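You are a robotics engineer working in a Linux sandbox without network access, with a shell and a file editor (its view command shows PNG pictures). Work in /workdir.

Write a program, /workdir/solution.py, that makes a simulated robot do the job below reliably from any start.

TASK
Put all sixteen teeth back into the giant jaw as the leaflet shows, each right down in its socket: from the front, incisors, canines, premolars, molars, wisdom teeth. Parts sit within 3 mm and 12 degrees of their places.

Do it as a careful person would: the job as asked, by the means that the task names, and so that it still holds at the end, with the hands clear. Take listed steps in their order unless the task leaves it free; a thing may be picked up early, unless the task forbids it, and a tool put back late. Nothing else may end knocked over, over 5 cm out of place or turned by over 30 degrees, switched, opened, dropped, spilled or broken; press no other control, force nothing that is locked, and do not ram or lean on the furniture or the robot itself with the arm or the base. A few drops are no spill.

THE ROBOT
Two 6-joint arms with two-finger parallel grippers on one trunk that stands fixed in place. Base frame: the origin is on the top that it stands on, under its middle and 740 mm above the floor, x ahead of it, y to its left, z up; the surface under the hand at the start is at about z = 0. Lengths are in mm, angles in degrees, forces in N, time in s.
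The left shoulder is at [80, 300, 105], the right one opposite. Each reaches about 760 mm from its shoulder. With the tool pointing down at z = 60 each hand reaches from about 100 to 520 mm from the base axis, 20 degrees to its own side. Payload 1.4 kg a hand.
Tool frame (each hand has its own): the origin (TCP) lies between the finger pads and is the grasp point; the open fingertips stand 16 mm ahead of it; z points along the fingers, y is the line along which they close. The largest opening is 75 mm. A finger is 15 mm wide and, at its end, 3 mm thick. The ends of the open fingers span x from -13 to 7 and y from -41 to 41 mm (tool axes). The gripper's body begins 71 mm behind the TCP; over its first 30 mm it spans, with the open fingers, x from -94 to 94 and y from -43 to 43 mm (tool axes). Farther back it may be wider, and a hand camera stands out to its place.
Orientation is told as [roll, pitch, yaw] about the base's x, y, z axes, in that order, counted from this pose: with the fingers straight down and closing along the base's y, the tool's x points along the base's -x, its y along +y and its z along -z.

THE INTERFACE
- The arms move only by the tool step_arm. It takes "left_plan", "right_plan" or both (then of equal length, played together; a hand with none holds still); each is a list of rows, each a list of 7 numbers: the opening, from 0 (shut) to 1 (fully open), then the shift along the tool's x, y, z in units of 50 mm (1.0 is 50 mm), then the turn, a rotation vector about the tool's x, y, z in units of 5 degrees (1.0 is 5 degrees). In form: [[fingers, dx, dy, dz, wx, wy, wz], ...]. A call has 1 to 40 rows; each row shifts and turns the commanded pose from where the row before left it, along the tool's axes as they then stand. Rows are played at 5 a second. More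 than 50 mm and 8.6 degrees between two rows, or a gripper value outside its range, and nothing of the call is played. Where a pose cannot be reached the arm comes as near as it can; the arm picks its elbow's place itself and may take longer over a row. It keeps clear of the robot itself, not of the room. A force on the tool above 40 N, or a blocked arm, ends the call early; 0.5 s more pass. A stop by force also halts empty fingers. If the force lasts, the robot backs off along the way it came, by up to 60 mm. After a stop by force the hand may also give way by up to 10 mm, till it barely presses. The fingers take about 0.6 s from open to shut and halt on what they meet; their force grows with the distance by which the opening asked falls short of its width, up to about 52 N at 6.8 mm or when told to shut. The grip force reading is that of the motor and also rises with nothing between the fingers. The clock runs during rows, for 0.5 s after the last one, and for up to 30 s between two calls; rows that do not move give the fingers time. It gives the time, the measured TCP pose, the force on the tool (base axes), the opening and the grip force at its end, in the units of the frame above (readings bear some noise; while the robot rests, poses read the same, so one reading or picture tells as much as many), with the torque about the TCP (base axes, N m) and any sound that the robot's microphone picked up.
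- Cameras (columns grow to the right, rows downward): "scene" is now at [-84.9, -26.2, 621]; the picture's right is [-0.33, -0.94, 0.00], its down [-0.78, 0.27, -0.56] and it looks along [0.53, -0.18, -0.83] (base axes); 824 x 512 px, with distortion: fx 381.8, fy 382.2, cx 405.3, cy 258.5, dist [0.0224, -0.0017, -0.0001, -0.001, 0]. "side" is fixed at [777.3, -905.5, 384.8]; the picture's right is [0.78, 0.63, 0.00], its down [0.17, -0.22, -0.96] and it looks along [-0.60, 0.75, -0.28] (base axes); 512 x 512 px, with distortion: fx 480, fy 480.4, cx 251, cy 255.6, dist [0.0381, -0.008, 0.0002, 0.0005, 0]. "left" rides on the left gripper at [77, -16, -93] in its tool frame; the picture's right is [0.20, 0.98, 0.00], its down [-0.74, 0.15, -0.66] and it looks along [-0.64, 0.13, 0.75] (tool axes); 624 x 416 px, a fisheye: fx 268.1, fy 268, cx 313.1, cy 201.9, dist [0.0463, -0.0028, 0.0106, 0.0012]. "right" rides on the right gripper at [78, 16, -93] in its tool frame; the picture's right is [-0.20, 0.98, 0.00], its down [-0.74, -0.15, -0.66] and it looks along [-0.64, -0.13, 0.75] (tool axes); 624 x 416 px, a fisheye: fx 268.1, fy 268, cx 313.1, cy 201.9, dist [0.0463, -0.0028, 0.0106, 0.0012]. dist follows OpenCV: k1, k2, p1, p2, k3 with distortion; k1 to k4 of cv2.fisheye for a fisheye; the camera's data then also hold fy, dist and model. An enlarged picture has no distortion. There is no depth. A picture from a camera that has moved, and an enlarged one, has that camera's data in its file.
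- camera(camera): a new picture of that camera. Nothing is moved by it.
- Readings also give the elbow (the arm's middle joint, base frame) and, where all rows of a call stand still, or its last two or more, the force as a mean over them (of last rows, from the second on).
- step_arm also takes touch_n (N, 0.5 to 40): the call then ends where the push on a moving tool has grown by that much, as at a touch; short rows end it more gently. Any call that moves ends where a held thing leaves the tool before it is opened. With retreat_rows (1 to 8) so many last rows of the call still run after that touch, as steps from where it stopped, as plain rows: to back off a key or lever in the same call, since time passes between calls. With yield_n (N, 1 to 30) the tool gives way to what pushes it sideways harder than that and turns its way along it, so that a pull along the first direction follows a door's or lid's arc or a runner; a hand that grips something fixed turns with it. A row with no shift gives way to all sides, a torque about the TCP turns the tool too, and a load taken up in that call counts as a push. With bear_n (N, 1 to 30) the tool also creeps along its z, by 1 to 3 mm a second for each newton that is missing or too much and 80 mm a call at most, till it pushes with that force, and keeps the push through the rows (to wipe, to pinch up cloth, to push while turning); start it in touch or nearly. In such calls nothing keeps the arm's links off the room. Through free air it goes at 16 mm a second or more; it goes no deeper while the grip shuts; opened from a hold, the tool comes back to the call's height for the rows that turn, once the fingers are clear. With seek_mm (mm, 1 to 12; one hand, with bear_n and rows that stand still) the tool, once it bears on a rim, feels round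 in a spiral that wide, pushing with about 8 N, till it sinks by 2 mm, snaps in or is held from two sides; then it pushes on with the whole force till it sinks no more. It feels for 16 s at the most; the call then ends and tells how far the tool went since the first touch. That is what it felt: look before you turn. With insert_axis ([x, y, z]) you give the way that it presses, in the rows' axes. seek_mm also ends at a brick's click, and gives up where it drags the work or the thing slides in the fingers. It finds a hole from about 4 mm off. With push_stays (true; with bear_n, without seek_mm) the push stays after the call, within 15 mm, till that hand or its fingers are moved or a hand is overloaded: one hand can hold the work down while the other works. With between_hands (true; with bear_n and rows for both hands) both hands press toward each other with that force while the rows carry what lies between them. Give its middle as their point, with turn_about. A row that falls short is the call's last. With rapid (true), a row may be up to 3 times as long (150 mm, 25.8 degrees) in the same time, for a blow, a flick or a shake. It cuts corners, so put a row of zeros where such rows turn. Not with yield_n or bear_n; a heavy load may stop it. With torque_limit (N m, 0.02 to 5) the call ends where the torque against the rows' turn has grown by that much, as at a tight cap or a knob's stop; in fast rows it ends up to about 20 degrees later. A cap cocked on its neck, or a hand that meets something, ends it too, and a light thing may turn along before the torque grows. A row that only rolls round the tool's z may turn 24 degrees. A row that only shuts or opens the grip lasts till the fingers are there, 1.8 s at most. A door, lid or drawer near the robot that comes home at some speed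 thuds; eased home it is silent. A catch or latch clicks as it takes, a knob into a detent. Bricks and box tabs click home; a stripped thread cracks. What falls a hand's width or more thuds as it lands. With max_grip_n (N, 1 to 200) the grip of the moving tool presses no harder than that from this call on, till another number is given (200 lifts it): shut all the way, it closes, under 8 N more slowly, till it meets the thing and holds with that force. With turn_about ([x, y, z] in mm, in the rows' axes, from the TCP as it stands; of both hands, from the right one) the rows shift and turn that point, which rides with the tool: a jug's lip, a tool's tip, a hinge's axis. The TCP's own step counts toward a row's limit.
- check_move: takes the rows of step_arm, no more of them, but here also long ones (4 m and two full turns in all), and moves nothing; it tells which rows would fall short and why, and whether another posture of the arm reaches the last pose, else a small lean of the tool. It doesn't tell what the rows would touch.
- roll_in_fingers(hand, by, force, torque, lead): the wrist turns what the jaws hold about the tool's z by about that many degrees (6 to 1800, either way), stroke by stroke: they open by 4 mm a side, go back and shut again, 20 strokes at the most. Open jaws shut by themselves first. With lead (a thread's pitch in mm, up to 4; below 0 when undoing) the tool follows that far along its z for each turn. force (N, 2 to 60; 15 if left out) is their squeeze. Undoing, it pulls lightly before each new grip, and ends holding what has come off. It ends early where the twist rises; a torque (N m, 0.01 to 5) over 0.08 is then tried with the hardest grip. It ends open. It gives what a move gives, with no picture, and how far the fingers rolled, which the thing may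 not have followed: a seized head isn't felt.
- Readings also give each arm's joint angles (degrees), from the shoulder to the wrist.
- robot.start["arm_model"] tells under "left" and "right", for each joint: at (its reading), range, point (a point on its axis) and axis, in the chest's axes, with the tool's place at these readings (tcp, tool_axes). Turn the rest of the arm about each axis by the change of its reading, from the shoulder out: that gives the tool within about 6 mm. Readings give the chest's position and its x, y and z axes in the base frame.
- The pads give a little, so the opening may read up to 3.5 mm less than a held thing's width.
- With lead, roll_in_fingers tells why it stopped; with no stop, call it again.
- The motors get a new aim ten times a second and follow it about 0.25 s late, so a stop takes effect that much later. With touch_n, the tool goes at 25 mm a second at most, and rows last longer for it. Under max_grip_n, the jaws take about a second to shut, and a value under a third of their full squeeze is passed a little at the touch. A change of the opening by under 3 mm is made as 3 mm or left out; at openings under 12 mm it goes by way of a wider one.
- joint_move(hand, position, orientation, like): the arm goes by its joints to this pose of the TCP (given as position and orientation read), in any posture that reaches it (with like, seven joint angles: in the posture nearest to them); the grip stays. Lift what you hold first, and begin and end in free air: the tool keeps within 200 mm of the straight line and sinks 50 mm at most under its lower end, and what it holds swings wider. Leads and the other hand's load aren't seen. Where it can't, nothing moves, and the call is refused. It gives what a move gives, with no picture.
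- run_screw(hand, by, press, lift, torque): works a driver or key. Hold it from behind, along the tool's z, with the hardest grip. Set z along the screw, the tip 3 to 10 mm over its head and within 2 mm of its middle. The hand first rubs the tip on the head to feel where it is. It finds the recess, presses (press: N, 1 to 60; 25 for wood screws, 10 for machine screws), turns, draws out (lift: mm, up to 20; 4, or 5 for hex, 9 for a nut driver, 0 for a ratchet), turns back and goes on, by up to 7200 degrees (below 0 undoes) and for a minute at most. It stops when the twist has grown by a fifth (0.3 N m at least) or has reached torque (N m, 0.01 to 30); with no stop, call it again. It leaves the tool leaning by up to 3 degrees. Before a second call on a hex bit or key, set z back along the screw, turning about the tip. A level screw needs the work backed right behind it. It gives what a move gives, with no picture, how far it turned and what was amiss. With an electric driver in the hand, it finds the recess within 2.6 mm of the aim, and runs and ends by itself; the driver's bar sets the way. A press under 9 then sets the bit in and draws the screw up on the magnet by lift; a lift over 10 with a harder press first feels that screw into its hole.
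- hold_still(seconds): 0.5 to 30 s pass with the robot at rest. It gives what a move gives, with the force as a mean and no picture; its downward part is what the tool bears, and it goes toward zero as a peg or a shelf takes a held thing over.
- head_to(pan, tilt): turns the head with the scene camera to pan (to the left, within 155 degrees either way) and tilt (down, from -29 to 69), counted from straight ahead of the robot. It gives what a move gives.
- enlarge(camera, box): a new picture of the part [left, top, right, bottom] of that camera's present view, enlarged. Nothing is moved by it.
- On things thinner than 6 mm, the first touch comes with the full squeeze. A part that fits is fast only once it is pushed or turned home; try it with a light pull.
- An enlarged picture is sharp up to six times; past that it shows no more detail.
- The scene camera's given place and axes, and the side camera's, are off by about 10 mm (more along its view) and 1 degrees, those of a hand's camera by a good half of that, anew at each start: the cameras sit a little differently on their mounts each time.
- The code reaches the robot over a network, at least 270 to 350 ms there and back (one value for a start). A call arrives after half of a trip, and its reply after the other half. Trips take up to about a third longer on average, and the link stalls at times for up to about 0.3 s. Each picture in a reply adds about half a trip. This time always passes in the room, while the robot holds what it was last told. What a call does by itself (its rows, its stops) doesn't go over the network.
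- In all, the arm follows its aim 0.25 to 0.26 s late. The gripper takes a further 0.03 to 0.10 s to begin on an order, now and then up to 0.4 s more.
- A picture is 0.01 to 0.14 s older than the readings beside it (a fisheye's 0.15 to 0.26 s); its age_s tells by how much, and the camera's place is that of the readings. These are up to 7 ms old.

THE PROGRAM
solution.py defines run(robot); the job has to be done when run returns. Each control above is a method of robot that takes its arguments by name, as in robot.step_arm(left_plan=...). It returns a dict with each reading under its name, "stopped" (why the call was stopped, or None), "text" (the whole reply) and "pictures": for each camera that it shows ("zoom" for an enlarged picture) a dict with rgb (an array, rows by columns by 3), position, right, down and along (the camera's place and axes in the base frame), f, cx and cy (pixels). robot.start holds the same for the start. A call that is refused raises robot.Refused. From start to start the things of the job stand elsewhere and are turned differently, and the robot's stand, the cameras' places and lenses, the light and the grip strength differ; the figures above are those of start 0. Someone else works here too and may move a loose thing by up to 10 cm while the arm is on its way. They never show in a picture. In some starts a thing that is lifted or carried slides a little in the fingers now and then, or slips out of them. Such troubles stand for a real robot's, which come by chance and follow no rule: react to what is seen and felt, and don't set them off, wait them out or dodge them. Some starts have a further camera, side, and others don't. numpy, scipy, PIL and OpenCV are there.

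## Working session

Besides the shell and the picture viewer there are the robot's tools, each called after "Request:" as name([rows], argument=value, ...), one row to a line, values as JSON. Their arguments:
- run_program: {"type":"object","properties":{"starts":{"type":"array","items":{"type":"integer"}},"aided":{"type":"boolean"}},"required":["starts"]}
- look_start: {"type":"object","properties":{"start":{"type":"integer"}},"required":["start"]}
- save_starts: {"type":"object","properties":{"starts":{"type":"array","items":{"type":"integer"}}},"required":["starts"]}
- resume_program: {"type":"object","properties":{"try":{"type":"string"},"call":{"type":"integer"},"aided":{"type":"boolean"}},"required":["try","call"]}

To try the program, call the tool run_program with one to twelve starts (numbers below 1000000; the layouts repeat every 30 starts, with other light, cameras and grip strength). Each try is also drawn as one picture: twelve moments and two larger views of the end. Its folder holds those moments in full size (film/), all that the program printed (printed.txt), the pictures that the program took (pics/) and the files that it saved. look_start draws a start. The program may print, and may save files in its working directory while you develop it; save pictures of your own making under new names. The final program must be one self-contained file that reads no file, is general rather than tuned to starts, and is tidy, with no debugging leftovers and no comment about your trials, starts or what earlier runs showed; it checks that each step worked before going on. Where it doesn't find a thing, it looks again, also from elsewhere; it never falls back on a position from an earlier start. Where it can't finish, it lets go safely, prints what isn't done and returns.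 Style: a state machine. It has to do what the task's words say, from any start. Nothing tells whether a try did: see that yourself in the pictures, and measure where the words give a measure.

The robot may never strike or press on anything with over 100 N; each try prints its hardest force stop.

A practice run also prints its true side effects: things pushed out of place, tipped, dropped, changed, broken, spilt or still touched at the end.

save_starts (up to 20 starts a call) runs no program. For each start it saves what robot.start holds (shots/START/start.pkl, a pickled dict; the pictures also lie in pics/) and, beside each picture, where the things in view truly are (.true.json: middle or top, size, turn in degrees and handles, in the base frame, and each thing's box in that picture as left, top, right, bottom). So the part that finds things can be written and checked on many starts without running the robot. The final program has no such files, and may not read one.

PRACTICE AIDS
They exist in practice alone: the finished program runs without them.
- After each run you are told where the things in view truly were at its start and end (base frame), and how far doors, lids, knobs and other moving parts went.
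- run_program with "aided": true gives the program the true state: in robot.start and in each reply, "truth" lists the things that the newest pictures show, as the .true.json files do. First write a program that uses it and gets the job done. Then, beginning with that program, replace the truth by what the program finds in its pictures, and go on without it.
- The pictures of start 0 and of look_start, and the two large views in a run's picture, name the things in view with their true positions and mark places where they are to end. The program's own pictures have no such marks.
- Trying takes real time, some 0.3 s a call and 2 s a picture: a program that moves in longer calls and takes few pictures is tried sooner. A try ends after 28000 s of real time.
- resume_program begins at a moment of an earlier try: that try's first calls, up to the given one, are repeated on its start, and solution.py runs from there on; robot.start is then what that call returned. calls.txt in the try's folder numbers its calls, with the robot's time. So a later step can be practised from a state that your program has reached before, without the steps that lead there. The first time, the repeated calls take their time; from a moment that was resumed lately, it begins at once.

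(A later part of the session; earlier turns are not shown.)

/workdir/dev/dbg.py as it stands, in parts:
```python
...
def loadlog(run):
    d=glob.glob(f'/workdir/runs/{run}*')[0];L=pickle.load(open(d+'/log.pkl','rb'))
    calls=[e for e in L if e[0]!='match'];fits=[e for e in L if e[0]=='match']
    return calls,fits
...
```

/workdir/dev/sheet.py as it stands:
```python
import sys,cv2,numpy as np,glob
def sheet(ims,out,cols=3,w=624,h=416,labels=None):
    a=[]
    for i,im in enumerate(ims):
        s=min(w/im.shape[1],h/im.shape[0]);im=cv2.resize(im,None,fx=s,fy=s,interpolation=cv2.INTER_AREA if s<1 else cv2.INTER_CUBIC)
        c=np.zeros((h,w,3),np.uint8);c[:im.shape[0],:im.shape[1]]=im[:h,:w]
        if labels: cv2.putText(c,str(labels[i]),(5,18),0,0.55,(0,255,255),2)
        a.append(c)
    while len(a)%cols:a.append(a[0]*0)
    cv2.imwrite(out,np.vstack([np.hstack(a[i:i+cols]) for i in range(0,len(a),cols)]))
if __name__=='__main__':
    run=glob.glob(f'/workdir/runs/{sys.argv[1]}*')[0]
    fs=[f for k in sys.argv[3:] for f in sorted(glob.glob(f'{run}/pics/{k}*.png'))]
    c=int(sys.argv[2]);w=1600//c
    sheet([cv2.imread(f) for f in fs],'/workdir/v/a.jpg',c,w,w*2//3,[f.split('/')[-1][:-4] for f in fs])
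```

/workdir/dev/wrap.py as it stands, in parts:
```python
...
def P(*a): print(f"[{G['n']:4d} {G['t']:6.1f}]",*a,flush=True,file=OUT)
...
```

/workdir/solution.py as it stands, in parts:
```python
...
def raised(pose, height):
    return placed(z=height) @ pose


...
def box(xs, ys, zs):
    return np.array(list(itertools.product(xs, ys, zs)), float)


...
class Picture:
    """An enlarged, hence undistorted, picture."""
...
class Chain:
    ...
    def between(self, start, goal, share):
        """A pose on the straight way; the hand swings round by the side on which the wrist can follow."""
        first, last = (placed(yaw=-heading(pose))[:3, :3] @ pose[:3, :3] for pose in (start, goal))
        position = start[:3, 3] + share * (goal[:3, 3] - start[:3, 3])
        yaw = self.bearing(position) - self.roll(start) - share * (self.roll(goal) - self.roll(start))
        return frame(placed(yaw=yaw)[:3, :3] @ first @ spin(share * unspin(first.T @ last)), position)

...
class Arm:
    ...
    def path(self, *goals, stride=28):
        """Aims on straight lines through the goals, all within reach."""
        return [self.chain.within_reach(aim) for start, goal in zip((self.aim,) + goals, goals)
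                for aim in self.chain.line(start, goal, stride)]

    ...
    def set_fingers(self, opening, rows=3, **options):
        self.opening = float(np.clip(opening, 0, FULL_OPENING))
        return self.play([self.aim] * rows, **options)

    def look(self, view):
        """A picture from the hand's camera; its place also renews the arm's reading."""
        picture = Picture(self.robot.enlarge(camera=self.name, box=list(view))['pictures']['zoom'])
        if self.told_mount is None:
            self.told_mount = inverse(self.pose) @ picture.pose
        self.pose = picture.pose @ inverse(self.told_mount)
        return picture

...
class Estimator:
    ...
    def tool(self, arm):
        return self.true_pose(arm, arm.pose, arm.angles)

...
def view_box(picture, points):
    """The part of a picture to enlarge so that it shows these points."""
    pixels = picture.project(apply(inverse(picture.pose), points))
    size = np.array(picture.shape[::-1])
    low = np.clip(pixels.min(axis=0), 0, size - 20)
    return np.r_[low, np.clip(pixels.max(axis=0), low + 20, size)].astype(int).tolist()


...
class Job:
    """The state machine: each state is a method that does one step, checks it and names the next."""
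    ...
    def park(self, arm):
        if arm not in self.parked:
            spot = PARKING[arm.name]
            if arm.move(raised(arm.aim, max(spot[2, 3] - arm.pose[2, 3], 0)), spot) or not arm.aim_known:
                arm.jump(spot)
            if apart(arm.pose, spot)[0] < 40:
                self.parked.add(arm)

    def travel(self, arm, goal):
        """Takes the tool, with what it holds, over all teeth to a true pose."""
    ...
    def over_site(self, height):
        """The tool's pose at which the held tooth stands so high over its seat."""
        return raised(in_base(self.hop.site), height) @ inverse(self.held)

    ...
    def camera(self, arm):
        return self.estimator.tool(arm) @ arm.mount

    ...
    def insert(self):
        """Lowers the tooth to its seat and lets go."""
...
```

Request:
run_program(starts=[20,21,22,23,24,25,26,27,28,29])

```text
start 20: the program ran to its end; ended at 1051 s after 568 calls; force stops 0; side effects: none; picture: runs/014_start20/film.png
truly, at the start (base frame, mm): premolar tooth middle [287.0, 196.0, 32.0], turned -90.0 degrees; incisor tooth middle [287.0, 140.0, 34.0], turned -90.0 degrees; molar tooth middle [287.0, 84.0, 31.0], turned -90.0 degrees; canine tooth middle [287.0, 28.0, 37.0], turned -90.0 degrees; molar tooth middle [353.0, 196.0, 31.0], turned -90.0 degrees; wisdom tooth middle [353.0, 140.0, 30.0], turned -90.0 degrees; incisor tooth middle [353.0, 84.0, 34.0], turned -90.0 degrees; premolar tooth middle [353.0, 28.0, 32.0], turned -90.0 degrees; incisor tooth middle [287.0, -348.0, 34.0], turned -90.0 degrees; molar tooth middle [287.0, -404.0, 31.0], turned -90.0 degrees; premolar tooth middle [287.0, -460.0, 32.0], turned -90.0 degrees; incisor tooth middle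 [287.0, -516.0, 34.0], turned -90.0 degrees; wisdom tooth middle [353.0, -348.0, 30.0], turned -90.0 degrees; premolar tooth middle [353.0, -404.0, 32.0], turned -90.0 degrees; canine tooth middle [353.0, -460.0, 37.0], turned -90.0 degrees; molar tooth middle [353.0, -516.0, 31.0], turned -90.0 degrees
truly, at the end (base frame, mm): premolar tooth middle [280.0, -92.0, 46.0], turned -158.0 degrees; incisor tooth middle [227.0, -131.0, 48.0], turned -115.0 degrees; molar tooth middle [309.0, -82.0, 45.0], turned -162.0 degrees; canine tooth middle [240.0, -115.0, 51.0], turned -138.0 degrees; molar tooth middle [343.0, -72.0, 45.0], turned -167.0 degrees; wisdom tooth middle [376.0, -66.0, 44.0], turned -171.0 degrees; incisor tooth middle [222.0, -150.0, 48.0], turned -97.0 degrees; premolar tooth middle [259.0, -101.0, 46.0], turned -154.0 degrees; incisor tooth middle [223.0, -170.0, 48.0], turned -83.0 degrees; molar tooth middle [308.0, -239.0, 45.0], turned -16.0 degrees; premolar tooth middle [259.0, -219.0, 46.0], turned -29.0 degrees; incisor tooth middle [228.0, -189.0, 48.0], turned -67.0 degrees; wisdom tooth middle [375.0, -254.0, 44.0], turned -7.0 degrees; premolar tooth middle [280.0, -230.0, 46.0], turned -22.0 degrees; canine tooth middle [240.0, -206.0, 51.0], turned -44.0 degrees; molar tooth middle [343.0, -248.0, 45.0], turned -11.0 degrees
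All sixteen teeth sit in the jaw.

start 21: the program ran to its end; ended at 991 s after 567 calls; force stops 0; side effects: none; picture: runs/014_start21/film.png
truly, at the start (base frame, mm): premolar tooth middle [287.0, 196.0, 32.0], turned -90.0 degrees; incisor tooth middle [287.0, 140.0, 34.0], turned -90.0 degrees; molar tooth middle [287.0, 84.0, 31.0], turned -90.0 degrees; canine tooth middle [287.0, 28.0, 37.0], turned -90.0 degrees; molar tooth middle [353.0, 196.0, 31.0], turned -90.0 degrees; wisdom tooth middle [353.0, 140.0, 30.0], turned -90.0 degrees; incisor tooth middle [353.0, 84.0, 34.0], turned -90.0 degrees; premolar tooth middle [353.0, 28.0, 32.0], turned -90.0 degrees; incisor tooth middle [287.0, -348.0, 34.0], turned -90.0 degrees; molar tooth middle [287.0, -404.0, 31.0], turned -90.0 degrees; premolar tooth middle [287.0, -460.0, 32.0], turned -90.0 degrees; incisor tooth middle [287.0, -516.0, 34.0], turned -90.0 degrees; wisdom tooth middle [353.0, -348.0, 30.0], turned -90.0 degrees; premolar tooth middle [353.0, -404.0, 32.0], turned -90.0 degrees; canine tooth middle [353.0, -460.0, 37.0], turned -90.0 degrees; molar tooth middle [353.0, -516.0, 31.0], turned -90.0 degrees
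truly, at the end (base frame, mm): premolar tooth middle [280.0, -91.0, 46.0], turned -158.0 degrees; incisor tooth middle [228.0, -131.0, 48.0], turned -114.0 degrees; molar tooth middle [309.0, -81.0, 45.0], turned -163.0 degrees; canine tooth middle [240.0, -114.0, 51.0], turned -138.0 degrees; molar tooth middle [343.0, -73.0, 45.0], turned -168.0 degrees; wisdom tooth middle [375.0, -66.0, 44.0], turned -172.0 degrees; incisor tooth middle [222.0, -150.0, 48.0], turned -97.0 degrees; premolar tooth middle [259.0, -101.0, 46.0], turned -152.0 degrees; incisor tooth middle [223.0, -170.0, 48.0], turned -83.0 degrees; molar tooth middle [308.0, -239.0, 45.0], turned -15.0 degrees; premolar tooth middle [259.0, -219.0, 46.0], turned -28.0 degrees; incisor tooth middle [227.0, -189.0, 48.0], turned -67.0 degrees; wisdom tooth middle [376.0, -254.0, 44.0], turned -7.0 degrees; premolar tooth middle [281.0, -229.0, 46.0], turned -18.0 degrees; canine tooth middle [240.0, -205.0, 51.0], turned -43.0 degrees; molar tooth middle [343.0, -247.0, 45.0], turned -13.0 degrees
All sixteen teeth sit in the jaw.

start 22: the program ran to its end; ended at 1016 s after 538 calls; force stops 0; side effects: none; picture: runs/014_start22/film.png
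truly, at the start (base frame, mm): premolar tooth middle [287.0, 196.0, 32.0], turned -90.0 degrees; incisor tooth middle [287.0, 140.0, 34.0], turned -90.0 degrees; molar tooth middle [287.0, 84.0, 31.0], turned -90.0 degrees; canine tooth middle [287.0, 28.0, 37.0], turned -90.0 degrees; molar tooth middle [353.0, 196.0, 31.0], turned -90.0 degrees; wisdom tooth middle [353.0, 140.0, 30.0], turned -90.0 degrees; incisor tooth middle [353.0, 84.0, 34.0], turned -90.0 degrees; premolar tooth middle [353.0, 28.0, 32.0], turned -90.0 degrees; incisor tooth middle [287.0, -348.0, 34.0], turned -90.0 degrees; molar tooth middle [287.0, -404.0, 31.0], turned -90.0 degrees; premolar tooth middle [287.0, -460.0, 32.0], turned -90.0 degrees; incisor tooth middle [287.0, -516.0, 34.0], turned -90.0 degrees; wisdom tooth middle [353.0, -348.0, 30.0], turned -90.0 degrees; premolar tooth middle [353.0, -404.0, 32.0], turned -90.0 degrees; canine tooth middle [353.0, -460.0, 37.0], turned -90.0 degrees; molar tooth middle [353.0, -516.0, 31.0], turned -90.0 degrees
truly, at the end (base frame, mm): premolar tooth middle [280.0, -91.0, 46.0], turned -159.0 degrees; incisor tooth middle [222.0, -150.0, 48.0], turned -98.0 degrees; molar tooth middle [308.0, -82.0, 45.0], turned -161.0 degrees; canine tooth middle [239.0, -115.0, 51.0], turned -137.0 degrees; molar tooth middle [343.0, -73.0, 45.0], turned -166.0 degrees; wisdom tooth middle [376.0, -67.0, 44.0], turned -171.0 degrees; incisor tooth middle [227.0, -131.0, 48.0], turned -115.0 degrees; premolar tooth middle [258.0, -102.0, 46.0], turned -152.0 degrees; incisor tooth middle [222.0, -170.0, 48.0], turned -83.0 degrees; molar tooth middle [308.0, -239.0, 45.0], turned -16.0 degrees; premolar tooth middle [258.0, -219.0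, 46.0], turned -28.0 degrees; incisor tooth middle [228.0, -189.0, 48.0], turned -65.0 degrees; wisdom tooth middle [376.0, -254.0, 44.0], turned -7.0 degrees; premolar tooth middle [280.0, -229.0, 46.0], turned -21.0 degrees; canine tooth middle [240.0, -206.0, 51.0], turned -44.0 degrees; molar tooth middle [343.0, -247.0, 45.0], turned -11.0 degrees
All sixteen teeth sit in the jaw.

start 23: the program ran to its end; ended at 915 s after 535 calls; force stops 0; side effects: none; picture: runs/014_start23/film.png
truly, at the start (base frame, mm): premolar tooth middle [287.0, 196.0, 32.0], turned -90.0 degrees; incisor tooth middle [287.0, 140.0, 34.0], turned -90.0 degrees; molar tooth middle [287.0, 84.0, 31.0], turned -90.0 degrees; canine tooth middle [287.0, 28.0, 37.0], turned -90.0 degrees; molar tooth middle [353.0, 196.0, 31.0], turned -90.0 degrees; wisdom tooth middle [353.0, 140.0, 30.0], turned -90.0 degrees; incisor tooth middle [353.0, 84.0, 34.0], turned -90.0 degrees; premolar tooth middle [353.0, 28.0, 32.0], turned -90.0 degrees; incisor tooth middle [287.0, -348.0, 34.0], turned -90.0 degrees; molar tooth middle [287.0, -404.0, 31.0], turned -90.0 degrees; premolar tooth middle [287.0, -460.0, 32.0], turned -90.0 degrees; incisor tooth middle [287.0, -516.0, 34.0], turned -90.0 degrees; wisdom tooth middle [353.0, -348.0, 30.0], turned -90.0 degrees; premolar tooth middle [353.0, -404.0, 32.0], turned -90.0 degrees; canine tooth middle [353.0, -460.0, 37.0], turned -90.0 degrees; molar tooth middle [353.0, -516.0, 31.0], turned -90.0 degrees
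truly, at the end (base frame, mm): premolar tooth middle [280.0, -92.0, 46.0], turned -159.0 degrees; incisor tooth middle [222.0, -151.0, 48.0], turned -98.0 degrees; molar tooth middle [308.0, -81.0, 45.0], turned -162.0 degrees; canine tooth middle [240.0, -115.0, 51.0], turned -137.0 degrees; molar tooth middle [343.0, -72.0, 45.0], turned -167.0 degrees; wisdom tooth middle [376.0, -67.0, 44.0], turned -171.0 degrees; incisor tooth middle [228.0, -131.0, 48.0], turned -113.0 degrees; premolar tooth middle [259.0, -101.0, 46.0], turned -152.0 degrees; incisor tooth middle [222.0, -170.0, 48.0], turned -83.0 degrees; molar tooth middle [308.0, -238.0, 45.0], turned -16.0 degrees; premolar tooth middle [258.0, -219.0, 46.0], turned -29.0 degrees; incisor tooth middle [228.0, -189.0, 48.0], turned -65.0 degrees; wisdom tooth middle [375.0, -253.0, 44.0], turned -7.0 degrees; premolar tooth middle [280.0, -228.0, 46.0], turned -22.0 degrees; canine tooth middle [239.0, -206.0, 51.0], turned -43.0 degrees; molar tooth middle [343.0, -248.0, 45.0], turned -11.0 degrees
All sixteen teeth sit in the jaw.

start 24: the program ran to its end; ended at 1080 s after 587 calls; force stops 0; side effects: none; picture: runs/014_start24/film.png
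truly, at the start (base frame, mm): premolar tooth middle [287.0, 196.0, 32.0], turned -90.0 degrees; incisor tooth middle [287.0, 140.0, 34.0], turned -90.0 degrees; molar tooth middle [287.0, 84.0, 31.0], turned -90.0 degrees; canine tooth middle [287.0, 28.0, 37.0], turned -90.0 degrees; molar tooth middle [353.0, 196.0, 31.0], turned -90.0 degrees; wisdom tooth middle [353.0, 140.0, 30.0], turned -90.0 degrees; incisor tooth middle [353.0, 84.0, 34.0], turned -90.0 degrees; premolar tooth middle [353.0, 28.0, 32.0], turned -90.0 degrees; incisor tooth middle [287.0, -348.0, 34.0], turned -90.0 degrees; molar tooth middle [287.0, -404.0, 31.0], turned -90.0 degrees; premolar tooth middle [287.0, -460.0, 32.0], turned -90.0 degrees; incisor tooth middle [287.0, -516.0, 34.0], turned -90.0 degrees; wisdom tooth middle [353.0, -348.0, 30.0], turned -90.0 degrees; premolar tooth middle [353.0, -404.0, 32.0], turned -90.0 degrees; canine tooth middle [353.0, -460.0, 37.0], turned -90.0 degrees; molar tooth middle [353.0, -516.0, 31.0], turned -90.0 degrees
truly, at the end (base frame, mm): premolar tooth middle [281.0, -91.0, 46.0], turned -158.0 degrees; incisor tooth middle [228.0, -131.0, 48.0], turned -114.0 degrees; molar tooth middle [308.0, -82.0, 45.0], turned -163.0 degrees; canine tooth middle [240.0, -115.0, 51.0], turned -139.0 degrees; molar tooth middle [342.0, -73.0, 45.0], turned -169.0 degrees; wisdom tooth middle [375.0, -67.0, 44.0], turned -170.0 degrees; incisor tooth middle [223.0, -150.0, 48.0], turned -98.0 degrees; premolar tooth middle [259.0, -101.0, 46.0], turned -152.0 degrees; incisor tooth middle [223.0, -170.0, 48.0], turned -83.0 degrees; molar tooth middle [308.0, -239.0, 45.0], turned -16.0 degrees; premolar tooth middle [258.0, -219.0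, 46.0], turned -28.0 degrees; incisor tooth middle [227.0, -189.0, 48.0], turned -65.0 degrees; wisdom tooth middle [375.0, -253.0, 44.0], turned -7.0 degrees; premolar tooth middle [280.0, -230.0, 46.0], turned -23.0 degrees; canine tooth middle [240.0, -206.0, 51.0], turned -44.0 degrees; molar tooth middle [343.0, -248.0, 45.0], turned -12.0 degrees
All sixteen teeth sit in the jaw.

start 25: the program ran to its end; ended at 1016 s after 568 calls; force stops 0; side effects: none; picture: runs/014_start25/film.png
truly, at the start (base frame, mm): premolar tooth middle [287.0, 196.0, 32.0], turned -90.0 degrees; incisor tooth middle [287.0, 140.0, 34.0], turned -90.0 degrees; molar tooth middle [287.0, 84.0, 31.0], turned -90.0 degrees; canine tooth middle [287.0, 28.0, 37.0], turned -90.0 degrees; molar tooth middle [353.0, 196.0, 31.0], turned -90.0 degrees; wisdom tooth middle [353.0, 140.0, 30.0], turned -90.0 degrees; incisor tooth middle [353.0, 84.0, 34.0], turned -90.0 degrees; premolar tooth middle [353.0, 28.0, 32.0], turned -90.0 degrees; incisor tooth middle [287.0, -348.0, 34.0], turned -90.0 degrees; molar tooth middle [287.0, -404.0, 31.0], turned -90.0 degrees; premolar tooth middle [287.0, -460.0, 32.0], turned -90.0 degrees; incisor tooth middle [287.0, -516.0, 34.0], turned -90.0 degrees; wisdom tooth middle [353.0, -348.0, 30.0], turned -90.0 degrees; premolar tooth middle [353.0, -404.0, 32.0], turned -90.0 degrees; canine tooth middle [353.0, -460.0, 37.0], turned -90.0 degrees; molar tooth middle [353.0, -516.0, 31.0], turned -90.0 degrees
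truly, at the end (base frame, mm): premolar tooth middle [280.0, -91.0, 46.0], turned -159.0 degrees; incisor tooth middle [222.0, -151.0, 48.0], turned -99.0 degrees; molar tooth middle [309.0, -82.0, 45.0], turned -163.0 degrees; canine tooth middle [239.0, -114.0, 51.0], turned -138.0 degrees; molar tooth middle [343.0, -73.0, 45.0], turned -167.0 degrees; wisdom tooth middle [376.0, -66.0, 44.0], turned -171.0 degrees; incisor tooth middle [227.0, -131.0, 48.0], turned -115.0 degrees; premolar tooth middle [258.0, -101.0, 46.0], turned -152.0 degrees; incisor tooth middle [222.0, -170.0, 48.0], turned -83.0 degrees; molar tooth middle [308.0, -238.0, 45.0], turned -17.0 degrees; premolar tooth middle [259.0, -219.0, 46.0], turned -28.0 degrees; incisor tooth middle [228.0, -188.0, 48.0], turned -66.0 degrees; wisdom tooth middle [376.0, -253.0, 44.0], turned -8.0 degrees; premolar tooth middle [281.0, -229.0, 46.0], turned -22.0 degrees; canine tooth middle [240.0, -205.0, 51.0], turned -44.0 degrees; molar tooth middle [343.0, -247.0, 45.0], turned -11.0 degrees
All sixteen teeth sit in the jaw.

start 26: the program ran to its end; ended at 877 s after 500 calls; force stops 0; side effects: none; picture: runs/014_start26/film.png
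truly, at the start (base frame, mm): premolar tooth middle [287.0, 196.0, 32.0], turned -90.0 degrees; incisor tooth middle [287.0, 140.0, 34.0], turned -90.0 degrees; molar tooth middle [287.0, 84.0, 31.0], turned -90.0 degrees; canine tooth middle [287.0, 28.0, 37.0], turned -90.0 degrees; molar tooth middle [353.0, 196.0, 31.0], turned -90.0 degrees; wisdom tooth middle [353.0, 140.0, 30.0], turned -90.0 degrees; incisor tooth middle [353.0, 84.0, 34.0], turned -90.0 degrees; premolar tooth middle [353.0, 28.0, 32.0], turned -90.0 degrees; incisor tooth middle [287.0, -348.0, 34.0], turned -90.0 degrees; molar tooth middle [287.0, -404.0, 31.0], turned -90.0 degrees; premolar tooth middle [287.0, -460.0, 32.0], turned -90.0 degrees; incisor tooth middle [287.0, -516.0, 34.0], turned -90.0 degrees; wisdom tooth middle [353.0, -348.0, 30.0], turned -90.0 degrees; premolar tooth middle [353.0, -404.0, 32.0], turned -90.0 degrees; canine tooth middle [353.0, -460.0, 37.0], turned -90.0 degrees; molar tooth middle [353.0, -516.0, 31.0], turned -90.0 degrees
truly, at the end (base frame, mm): premolar tooth middle [281.0, -91.0, 46.0], turned -158.0 degrees; incisor tooth middle [222.0, -150.0, 48.0], turned -96.0 degrees; molar tooth middle [308.0, -81.0, 45.0], turned -162.0 degrees; canine tooth middle [240.0, -114.0, 51.0], turned -138.0 degrees; molar tooth middle [343.0, -72.0, 45.0], turned -169.0 degrees; wisdom tooth middle [376.0, -66.0, 44.0], turned -172.0 degrees; incisor tooth middle [227.0, -131.0, 48.0], turned -114.0 degrees; premolar tooth middle [259.0, -101.0, 46.0], turned -152.0 degrees; incisor tooth middle [222.0, -170.0, 48.0], turned -83.0 degrees; molar tooth middle [308.0, -238.0, 45.0], turned -16.0 degrees; premolar tooth middle [259.0, -219.0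, 46.0], turned -28.0 degrees; incisor tooth middle [227.0, -188.0, 48.0], turned -66.0 degrees; wisdom tooth middle [376.0, -253.0, 44.0], turned -7.0 degrees; premolar tooth middle [280.0, -229.0, 46.0], turned -22.0 degrees; canine tooth middle [240.0, -205.0, 51.0], turned -43.0 degrees; molar tooth middle [343.0, -247.0, 45.0], turned -11.0 degrees
All sixteen teeth sit in the jaw.

start 27: the program ran to its end; ended at 995 s after 570 calls; force stops 0; side effects: none; picture: runs/014_start27/film.png
truly, at the start (base frame, mm): premolar tooth middle [287.0, 196.0, 32.0], turned -90.0 degrees; incisor tooth middle [287.0, 140.0, 34.0], turned -90.0 degrees; molar tooth middle [287.0, 84.0, 31.0], turned -90.0 degrees; canine tooth middle [287.0, 28.0, 37.0], turned -90.0 degrees; molar tooth middle [353.0, 196.0, 31.0], turned -90.0 degrees; wisdom tooth middle [353.0, 140.0, 30.0], turned -90.0 degrees; incisor tooth middle [353.0, 84.0, 34.0], turned -90.0 degrees; premolar tooth middle [353.0, 28.0, 32.0], turned -90.0 degrees; incisor tooth middle [287.0, -348.0, 34.0], turned -90.0 degrees; molar tooth middle [287.0, -404.0, 31.0], turned -90.0 degrees; premolar tooth middle [287.0, -460.0, 32.0], turned -90.0 degrees; incisor tooth middle [287.0, -516.0, 34.0], turned -90.0 degrees; wisdom tooth middle [353.0, -348.0, 30.0], turned -90.0 degrees; premolar tooth middle [353.0, -404.0, 32.0], turned -90.0 degrees; canine tooth middle [353.0, -460.0, 37.0], turned -90.0 degrees; molar tooth middle [353.0, -516.0, 31.0], turned -90.0 degrees
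truly, at the end (base frame, mm): premolar tooth middle [281.0, -91.0, 46.0], turned -158.0 degrees; incisor tooth middle [223.0, -150.0, 48.0], turned -97.0 degrees; molar tooth middle [308.0, -82.0, 45.0], turned -162.0 degrees; canine tooth middle [240.0, -115.0, 51.0], turned -137.0 degrees; molar tooth middle [344.0, -73.0, 45.0], turned -168.0 degrees; wisdom tooth middle [376.0, -67.0, 44.0], turned -171.0 degrees; incisor tooth middle [228.0, -131.0, 48.0], turned -114.0 degrees; premolar tooth middle [259.0, -101.0, 46.0], turned -152.0 degrees; incisor tooth middle [223.0, -170.0, 48.0], turned -82.0 degrees; molar tooth middle [309.0, -238.0, 45.0], turned -16.0 degrees; premolar tooth middle [259.0, -218.0, 46.0], turned -28.0 degrees; incisor tooth middle [227.0, -188.0, 48.0], turned -66.0 degrees; wisdom tooth middle [376.0, -253.0, 44.0], turned -8.0 degrees; premolar tooth middle [281.0, -229.0, 46.0], turned -22.0 degrees; canine tooth middle [240.0, -206.0, 51.0], turned -43.0 degrees; molar tooth middle [343.0, -247.0, 45.0], turned -11.0 degrees
All sixteen teeth sit in the jaw.

start 28: the program ran to its end; ended at 919 s after 530 calls; force stops 0; side effects: none; picture: runs/014_start28/film.png
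truly, at the start (base frame, mm): premolar tooth middle [287.0, 196.0, 32.0], turned -90.0 degrees; incisor tooth middle [287.0, 140.0, 34.0], turned -90.0 degrees; molar tooth middle [287.0, 84.0, 31.0], turned -90.0 degrees; canine tooth middle [287.0, 28.0, 37.0], turned -90.0 degrees; molar tooth middle [353.0, 196.0, 31.0], turned -90.0 degrees; wisdom tooth middle [353.0, 140.0, 30.0], turned -90.0 degrees; incisor tooth middle [353.0, 84.0, 34.0], turned -90.0 degrees; premolar tooth middle [353.0, 28.0, 32.0], turned -90.0 degrees; incisor tooth middle [287.0, -348.0, 34.0], turned -90.0 degrees; molar tooth middle [287.0, -404.0, 31.0], turned -90.0 degrees; premolar tooth middle [287.0, -460.0, 32.0], turned -90.0 degrees; incisor tooth middle [287.0, -516.0, 34.0], turned -90.0 degrees; wisdom tooth middle [353.0, -348.0, 30.0], turned -90.0 degrees; premolar tooth middle [353.0, -404.0, 32.0], turned -90.0 degrees; canine tooth middle [353.0, -460.0, 37.0], turned -90.0 degrees; molar tooth middle [353.0, -516.0, 31.0], turned -90.0 degrees
truly, at the end (base frame, mm): premolar tooth middle [280.0, -91.0, 46.0], turned -158.0 degrees; incisor tooth middle [222.0, -150.0, 48.0], turned -97.0 degrees; molar tooth middle [308.0, -82.0, 45.0], turned -162.0 degrees; canine tooth middle [240.0, -115.0, 51.0], turned -137.0 degrees; molar tooth middle [343.0, -72.0, 45.0], turned -167.0 degrees; wisdom tooth middle [376.0, -67.0, 44.0], turned -171.0 degrees; incisor tooth middle [227.0, -132.0, 48.0], turned -114.0 degrees; premolar tooth middle [258.0, -102.0, 46.0], turned -153.0 degrees; incisor tooth middle [222.0, -170.0, 48.0], turned -83.0 degrees; molar tooth middle [308.0, -238.0, 45.0], turned -16.0 degrees; premolar tooth middle [258.0, -219.0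, 46.0], turned -28.0 degrees; incisor tooth middle [228.0, -188.0, 48.0], turned -66.0 degrees; wisdom tooth middle [375.0, -253.0, 44.0], turned -7.0 degrees; premolar tooth middle [280.0, -230.0, 46.0], turned -23.0 degrees; canine tooth middle [240.0, -206.0, 51.0], turned -44.0 degrees; molar tooth middle [343.0, -247.0, 45.0], turned -11.0 degrees
All sixteen teeth sit in the jaw.

start 29: the program ran to its end; ended at 1029 s after 570 calls; force stops 0; side effects: none; picture: runs/014_start29/film.png
truly, at the start (base frame, mm): premolar tooth middle [287.0, 196.0, 32.0], turned -90.0 degrees; incisor tooth middle [287.0, 140.0, 34.0], turned -90.0 degrees; molar tooth middle [287.0, 84.0, 31.0], turned -90.0 degrees; canine tooth middle [287.0, 28.0, 37.0], turned -90.0 degrees; molar tooth middle [353.0, 196.0, 31.0], turned -90.0 degrees; wisdom tooth middle [353.0, 140.0, 30.0], turned -90.0 degrees; incisor tooth middle [353.0, 84.0, 34.0], turned -90.0 degrees; premolar tooth middle [353.0, 28.0, 32.0], turned -90.0 degrees; incisor tooth middle [287.0, -348.0, 34.0], turned -90.0 degrees; molar tooth middle [287.0, -404.0, 31.0], turned -90.0 degrees; premolar tooth middle [287.0, -460.0, 32.0], turned -90.0 degrees; incisor tooth middle [287.0, -516.0, 34.0], turned -90.0 degrees; wisdom tooth middle [353.0, -348.0, 30.0], turned -90.0 degrees; premolar tooth middle [353.0, -404.0, 32.0], turned -90.0 degrees; canine tooth middle [353.0, -460.0, 37.0], turned -90.0 degrees; molar tooth middle [353.0, -516.0, 31.0], turned -90.0 degrees
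truly, at the end (base frame, mm): premolar tooth middle [280.0, -91.0, 46.0], turned -159.0 degrees; incisor tooth middle [222.0, -150.0, 48.0], turned -97.0 degrees; molar tooth middle [308.0, -81.0, 45.0], turned -162.0 degrees; canine tooth middle [239.0, -114.0, 51.0], turned -137.0 degrees; molar tooth middle [343.0, -72.0, 45.0], turned -167.0 degrees; wisdom tooth middle [376.0, -66.0, 44.0], turned -171.0 degrees; incisor tooth middle [228.0, -131.0, 48.0], turned -115.0 degrees; premolar tooth middle [259.0, -101.0, 46.0], turned -152.0 degrees; incisor tooth middle [222.0, -170.0, 48.0], turned -84.0 degrees; molar tooth middle [309.0, -239.0, 45.0], turned -16.0 degrees; premolar tooth middle [258.0, -218.0, 46.0], turned -30.0 degrees; incisor tooth middle [227.0, -189.0, 48.0], turned -66.0 degrees; wisdom tooth middle [376.0, -254.0, 44.0], turned -7.0 degrees; premolar tooth middle [280.0, -229.0, 46.0], turned -22.0 degrees; canine tooth middle [239.0, -206.0, 51.0], turned -44.0 degrees; molar tooth middle [343.0, -247.0, 45.0], turned -11.0 degrees
All sixteen teeth sit in the jaw.
```

```bash
cd /workdir/dev; cp ../solution.py v1_solution.py; cp -r src src_v1; cat > x_drop.py <<'E'
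import sys; sys.path.insert(0,'/workdir/dev')
import wrap, numpy as np, os
def hook(m):
    rng=np.random.default_rng(int(os.getcwd().split('start')[-1]))
    oc=m.Job.calibrate
    def shots(s):
        for a in s.arms:s.park(a)
        scene=m.Picture(s.robot.camera(camera='scene')['pictures']['scene'])
        for y in (-450,-160,130):
            s.robot.enlarge(camera='scene',box=m.view_box(scene,m.box((130,460),(y-160,y+160),[0])))
    def calibrate(s):
        shots(s);r=oc(s)
        for i in rng.permutation(16)[:7]: s.given_up.add(s.jaw.sites[i])
        return r
    def carry(s):
        arm,_,site=s.hop
        goal=s.over_site(m.ROOT+25+m.HEADROOM);start=s.estimator.tool(arm)
        start=m.raised(start,goal[2,3]-start[2,3]);share=rng.uniform(0,1)
        s.travel(arm,arm.chain.between(start,goal,share))
        w=(s.estimator.tool(arm)@s.held)[:3,3]
        arm.set_fingers(arm.width+10,rows=8);s.held=None
        s.given_up.add(next(x for x in s.jaw.sites if x not in s.given_up))
        wrap.P('DROPPED',s.tooth.kind.name,round(share,2),w.round())
        arm.look(m.WIDE_VIEW);shots(s)
        return s.choose
    m.Job.calibrate=calibrate;m.Job.carry=carry;m.MOST_TROUBLES=5
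def run(robot): wrap.run(robot,hook)
E
cp x_drop.py ../solution.py
```

```text
(no output)
```

Request:
run_program(starts=[0,1,3,4,6], aided=true)

```text
start 0: the program ran to its end; ended at 442 s after 234 calls; force stops 0; side effects: none; picture: runs/015_start0/film.png
truly, at the start (base frame, mm): premolar tooth middle [287.0, 196.0, 32.0], turned -90.0 degrees; incisor tooth middle [287.0, 140.0, 34.0], turned -90.0 degrees; molar tooth middle [287.0, 84.0, 31.0], turned -90.0 degrees; canine tooth middle [287.0, 28.0, 37.0], turned -90.0 degrees; molar tooth middle [353.0, 196.0, 31.0], turned -90.0 degrees; wisdom tooth middle [353.0, 140.0, 30.0], turned -90.0 degrees; incisor tooth middle [353.0, 84.0, 34.0], turned -90.0 degrees; premolar tooth middle [353.0, 28.0, 32.0], turned -90.0 degrees; incisor tooth middle [287.0, -348.0, 34.0], turned -90.0 degrees; molar tooth middle [287.0, -404.0, 31.0], turned -90.0 degrees; premolar tooth middle [287.0, -460.0, 32.0], turned -90.0 degrees; incisor tooth middle [287.0, -516.0, 34.0], turned -90.0 degrees; wisdom tooth middle [353.0, -348.0, 30.0], turned -90.0 degrees; premolar tooth middle [353.0, -404.0, 32.0], turned -90.0 degrees; canine tooth middle [353.0, -460.0, 37.0], turned -90.0 degrees; molar tooth middle [353.0, -516.0, 31.0], turned -90.0 degrees
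truly, at the end (base frame, mm): premolar tooth middle [287.0, 196.0, 32.0], turned -90.0 degrees; incisor tooth middle [213.0, 19.0, 8.0], turned 77.0 degrees; molar tooth middle [330.0, 66.0, 61.0], turned 82.0 degrees; canine tooth middle [286.0, -20.0, 9.0], turned 178.0 degrees; molar tooth middle [353.0, 196.0, 31.0], turned -90.0 degrees; wisdom tooth middle [478.0, 36.0, 10.0], turned -157.0 degrees; incisor tooth middle [354.0, 85.0, 34.0], turned -87.0 degrees; premolar tooth middle [312.0, -38.0, 25.0], turned -126.0 degrees; incisor tooth middle [286.0, -347.0, 34.0], turned -80.0 degrees; molar tooth middle [304.0, -359.0, 48.0], turned -132.0 degrees; premolar tooth middle [280.0, -483.0, 43.0], turned 23.0 degrees; incisor tooth middle [287.0, -516.0, 34.0], turned -90.0 degrees; wisdom tooth middle [353.0, -348.0, 30.0], turned -89.0 degrees; premolar tooth middle [200.0, -273.0, 9.0], turned -146.0 degrees; canine tooth middle [353.0, -460.0, 37.0], turned -90.0 degrees; molar tooth middle [353.0, -516.0, 31.0], turned -90.0 degrees
[212] Trouble: the fingers did not get round the wisdom tooth
[234] Not done: incisor, incisor, incisor, incisor, canine, canine, premolar, premolar, premolar
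2 notes; real 424s

start 1: the program ran to its end; ended at 406 s after 216 calls; force stops 0; side effects: none; picture: runs/015_start1/film.png
truly, at the start (base frame, mm): premolar tooth middle [287.0, 196.0, 32.0], turned -90.0 degrees; incisor tooth middle [287.0, 140.0, 34.0], turned -90.0 degrees; molar tooth middle [287.0, 84.0, 31.0], turned -90.0 degrees; canine tooth middle [287.0, 28.0, 37.0], turned -90.0 degrees; molar tooth middle [353.0, 196.0, 31.0], turned -90.0 degrees; wisdom tooth middle [353.0, 140.0, 30.0], turned -90.0 degrees; incisor tooth middle [353.0, 84.0, 34.0], turned -90.0 degrees; premolar tooth middle [353.0, 28.0, 32.0], turned -90.0 degrees; incisor tooth middle [287.0, -348.0, 34.0], turned -90.0 degrees; molar tooth middle [287.0, -404.0, 31.0], turned -90.0 degrees; premolar tooth middle [287.0, -460.0, 32.0], turned -90.0 degrees; incisor tooth middle [287.0, -516.0, 34.0], turned -90.0 degrees; wisdom tooth middle [353.0, -348.0, 30.0], turned -90.0 degrees; premolar tooth middle [353.0, -404.0, 32.0], turned -90.0 degrees; canine tooth middle [353.0, -460.0, 37.0], turned -90.0 degrees; molar tooth middle [353.0, -516.0, 31.0], turned -90.0 degrees
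truly, at the end (base frame, mm): premolar tooth middle [287.0, 196.0, 32.0], turned -90.0 degrees; incisor tooth middle [178.0, -71.0, 7.0], turned -17.0 degrees; molar tooth middle [214.0, -29.0, 12.0], turned -38.0 degrees; canine tooth middle [286.0, 29.0, 37.0], turned -89.0 degrees; molar tooth middle [528.0, 132.0, 12.0], turned -79.0 degrees; wisdom tooth middle [275.0, 87.0, 43.0], turned -106.0 degrees; incisor tooth middle [353.0, 84.0, 34.0], turned -90.0 degrees; premolar tooth middle [328.0, -16.0, 9.0], turned 118.0 degrees; incisor tooth middle [286.0, -349.0, 34.0], turned -89.0 degrees; molar tooth middle [287.0, -404.0, 31.0], turned -90.0 degrees; premolar tooth middle [158.0, -294.0, 9.0], turned -42.0 degrees; incisor tooth middle [212.0, -251.0, 7.0], turned -69.0 degrees; wisdom tooth middle [353.0, -348.0, 30.0], turned -90.0 degrees; premolar tooth middle [267.0, -280.0, 10.0], turned 55.0 degrees; canine tooth middle [353.0, -460.0, 37.0], turned -90.0 degrees; molar tooth middle [353.0, -516.0, 31.0], turned -90.0 degrees
[216] Not done: incisor, incisor, incisor, incisor, canine, canine, premolar, premolar, premolar
1 notes; real 386s

start 3: the program ran to its end; ended at 451 s after 239 calls; force stops 0; side effects: none; picture: runs/015_start3/film.png
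truly, at the start (base frame, mm): premolar tooth middle [287.0, 196.0, 32.0], turned -90.0 degrees; incisor tooth middle [287.0, 140.0, 34.0], turned -90.0 degrees; molar tooth middle [287.0, 84.0, 31.0], turned -90.0 degrees; canine tooth middle [287.0, 28.0, 37.0], turned -90.0 degrees; molar tooth middle [353.0, 196.0, 31.0], turned -90.0 degrees; wisdom tooth middle [353.0, 140.0, 30.0], turned -90.0 degrees; incisor tooth middle [353.0, 84.0, 34.0], turned -90.0 degrees; premolar tooth middle [353.0, 28.0, 32.0], turned -90.0 degrees; incisor tooth middle [287.0, -348.0, 34.0], turned -90.0 degrees; molar tooth middle [287.0, -404.0, 31.0], turned -90.0 degrees; premolar tooth middle [287.0, -460.0, 32.0], turned -90.0 degrees; incisor tooth middle [287.0, -516.0, 34.0], turned -90.0 degrees; wisdom tooth middle [353.0, -348.0, 30.0], turned -90.0 degrees; premolar tooth middle [353.0, -404.0, 32.0], turned -90.0 degrees; canine tooth middle [353.0, -460.0, 37.0], turned -90.0 degrees; molar tooth middle [353.0, -516.0, 31.0], turned -90.0 degrees
truly, at the end (base frame, mm): premolar tooth middle [287.0, 196.0, 32.0], turned -90.0 degrees; incisor tooth middle [189.0, 52.0, 7.0], turned -110.0 degrees; molar tooth middle [287.0, 84.0, 31.0], turned -90.0 degrees; canine tooth middle [278.0, -36.0, 9.0], turned -168.0 degrees; molar tooth middle [353.0, 196.0, 31.0], turned -90.0 degrees; wisdom tooth middle [353.0, 140.0, 30.0], turned -90.0 degrees; incisor tooth middle [353.0, 84.0, 34.0], turned -90.0 degrees; premolar tooth middle [220.0, -24.0, 9.0], turned -56.0 degrees; incisor tooth middle [337.0, -312.0, 8.0], turned 75.0 degrees; molar tooth middle [286.0, -405.0, 31.0], turned -90.0 degrees; premolar tooth middle [320.0, -398.0, 43.0], turned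 -113.0 degrees; incisor tooth middle [287.0, -516.0, 34.0], turned -90.0 degrees; wisdom tooth middle [353.0, -347.0, 30.0], turned -89.0 degrees; premolar tooth middle [268.0, -225.0, 58.0], turned 161.0 degrees; canine tooth middle [352.0, -381.0, 43.0], turned 21.0 degrees; molar tooth middle [353.0, -516.0, 31.0], turned -90.0 degrees
[186] Trouble: the fingers did not get round the molar
[199] Trouble: the fingers did not get round the molar
[212] Trouble: the fingers did not get round the molar
[225] Trouble: the fingers did not get round the molar
[238] Trouble: the fingers did not get round the molar
6 notes; real 422s

start 4: the program ran to its end; ended at 396 s after 217 calls; force stops 0; side effects: none; picture: runs/015_start4/film.png
truly, at the start (base frame, mm): premolar tooth middle [287.0, 196.0, 32.0], turned -90.0 degrees; incisor tooth middle [287.0, 140.0, 34.0], turned -90.0 degrees; molar tooth middle [287.0, 84.0, 31.0], turned -90.0 degrees; canine tooth middle [287.0, 28.0, 37.0], turned -90.0 degrees; molar tooth middle [353.0, 196.0, 31.0], turned -90.0 degrees; wisdom tooth middle [353.0, 140.0, 30.0], turned -90.0 degrees; incisor tooth middle [353.0, 84.0, 34.0], turned -90.0 degrees; premolar tooth middle [353.0, 28.0, 32.0], turned -90.0 degrees; incisor tooth middle [287.0, -348.0, 34.0], turned -90.0 degrees; molar tooth middle [287.0, -404.0, 31.0], turned -90.0 degrees; premolar tooth middle [287.0, -460.0, 32.0], turned -90.0 degrees; incisor tooth middle [287.0, -516.0, 34.0], turned -90.0 degrees; wisdom tooth middle [353.0, -348.0, 30.0], turned -90.0 degrees; premolar tooth middle [353.0, -404.0, 32.0], turned -90.0 degrees; canine tooth middle [353.0, -460.0, 37.0], turned -90.0 degrees; molar tooth middle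 [353.0, -516.0, 31.0], turned -90.0 degrees
truly, at the end (base frame, mm): premolar tooth middle [287.0, 196.0, 32.0], turned -90.0 degrees; incisor tooth middle [287.0, 140.0, 34.0], turned -90.0 degrees; molar tooth middle [308.0, -82.0, 45.0], turned -164.0 degrees; canine tooth middle [232.0, -64.0, 10.0], turned -69.0 degrees; molar tooth middle [353.0, 196.0, 31.0], turned -90.0 degrees; wisdom tooth middle [371.0, -52.0, 71.0], turned -166.0 degrees; incisor tooth middle [233.0, -30.0, 7.0], turned -13.0 degrees; premolar tooth middle [353.0, 28.0, 32.0], turned -90.0 degrees; incisor tooth middle [286.0, -349.0, 34.0], turned -92.0 degrees; molar tooth middle [258.0, -304.0, 14.0], turned -9.0 degrees; premolar tooth middle [274.0, -359.0, 59.0], turned -68.0 degrees; incisor tooth middle [287.0, -516.0, 34.0], turned -90.0 degrees; wisdom tooth middle [376.0, -253.0, 44.0], turned -10.0 degrees; premolar tooth middle [226.0, -276.0, 9.0], turned -147.0 degrees; canine tooth middle [182.0, -274.0, 11.0], turned 126.0 degrees; molar tooth middle [353.0, -516.0, 31.0], turned -90.0 degrees
[217] Not done: incisor, incisor, incisor, incisor, canine, canine, premolar, premolar, premolar
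1 notes; real 378s

start 6: the program ran to its end; ended at 410 s after 213 calls; force stops 0; side effects: none; picture: runs/015_start6/film.png
truly, at the start (base frame, mm): premolar tooth middle [287.0, 196.0, 32.0], turned -90.0 degrees; incisor tooth middle [287.0, 140.0, 34.0], turned -90.0 degrees; molar tooth middle [287.0, 84.0, 31.0], turned -90.0 degrees; canine tooth middle [287.0, 28.0, 37.0], turned -90.0 degrees; molar tooth middle [353.0, 196.0, 31.0], turned -90.0 degrees; wisdom tooth middle [353.0, 140.0, 30.0], turned -90.0 degrees; incisor tooth middle [353.0, 84.0, 34.0], turned -90.0 degrees; premolar tooth middle [353.0, 28.0, 32.0], turned -90.0 degrees; incisor tooth middle [287.0, -348.0, 34.0], turned -90.0 degrees; molar tooth middle [287.0, -404.0, 31.0], turned -90.0 degrees; premolar tooth middle [287.0, -460.0, 32.0], turned -90.0 degrees; incisor tooth middle [287.0, -516.0, 34.0], turned -90.0 degrees; wisdom tooth middle [353.0, -348.0, 30.0], turned -90.0 degrees; premolar tooth middle [353.0, -404.0, 32.0], turned -90.0 degrees; canine tooth middle [353.0, -460.0, 37.0], turned -90.0 degrees; molar tooth middle [353.0, -516.0, 31.0], turned -90.0 degrees
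truly, at the end (base frame, mm): premolar tooth middle [352.0, 37.0, 43.0], turned 162.0 degrees; incisor tooth middle [144.0, 111.0, 9.0], turned -142.0 degrees; molar tooth middle [287.0, 84.0, 31.0], turned -90.0 degrees; canine tooth middle [287.0, 28.0, 37.0], turned -94.0 degrees; molar tooth middle [353.0, 196.0, 31.0], turned -90.0 degrees; wisdom tooth middle [432.0, -13.0, 10.0], turned 128.0 degrees; incisor tooth middle [231.0, -129.0, 55.0], turned 149.0 degrees; premolar tooth middle [259.0, -101.0, 46.0], turned -150.0 degrees; incisor tooth middle [220.0, -287.0, 7.0], turned 57.0 degrees; molar tooth middle [330.0, -298.0, 15.0], turned -6.0 degrees; premolar tooth middle [287.0, -460.0, 32.0], turned -90.0 degrees; incisor tooth middle [287.0, -516.0, 34.0], turned -90.0 degrees; wisdom tooth middle [353.0, -348.0, 30.0], turned -96.0 degrees; premolar tooth middle [353.0, -404.0, 32.0], turned -90.0 degrees; canine tooth middle [353.0, -460.0, 37.0], turned -90.0 degrees; molar tooth middle [353.0, -516.0, 31.0], turned -90.0 degrees
[213] Not done: incisor, incisor, incisor, incisor, canine, canine, premolar, premolar, premolar
1 notes; real 406s
```

```bash
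cd /workdir/dev; cp v1_solution.py ../solution.py; cat > d1.py <<'E'
from dbg import *
ims=[]
for s in (0,1,3,4,6):
    C,F=loadlog(f'015_start{s}')
    n=[i for i,c in enumerate(C) if c[0]=='camera'][-1]
    ims+=[cv2.imdecode(C[n+j][2]['pictures']['zoom']['rgb'],1)[...,::-1] for j in (3,2,1)]
print(ims[0].shape,C[n+1][2]['pictures']['zoom']['f'])
sheet(ims[:9],'/workdir/v/a.jpg',3,620,480);sheet(ims[9:],'/workdir/v/b.jpg',3,620,480)
E
python d1.py
```

```text
(511, 824, 3) 1223.4
```

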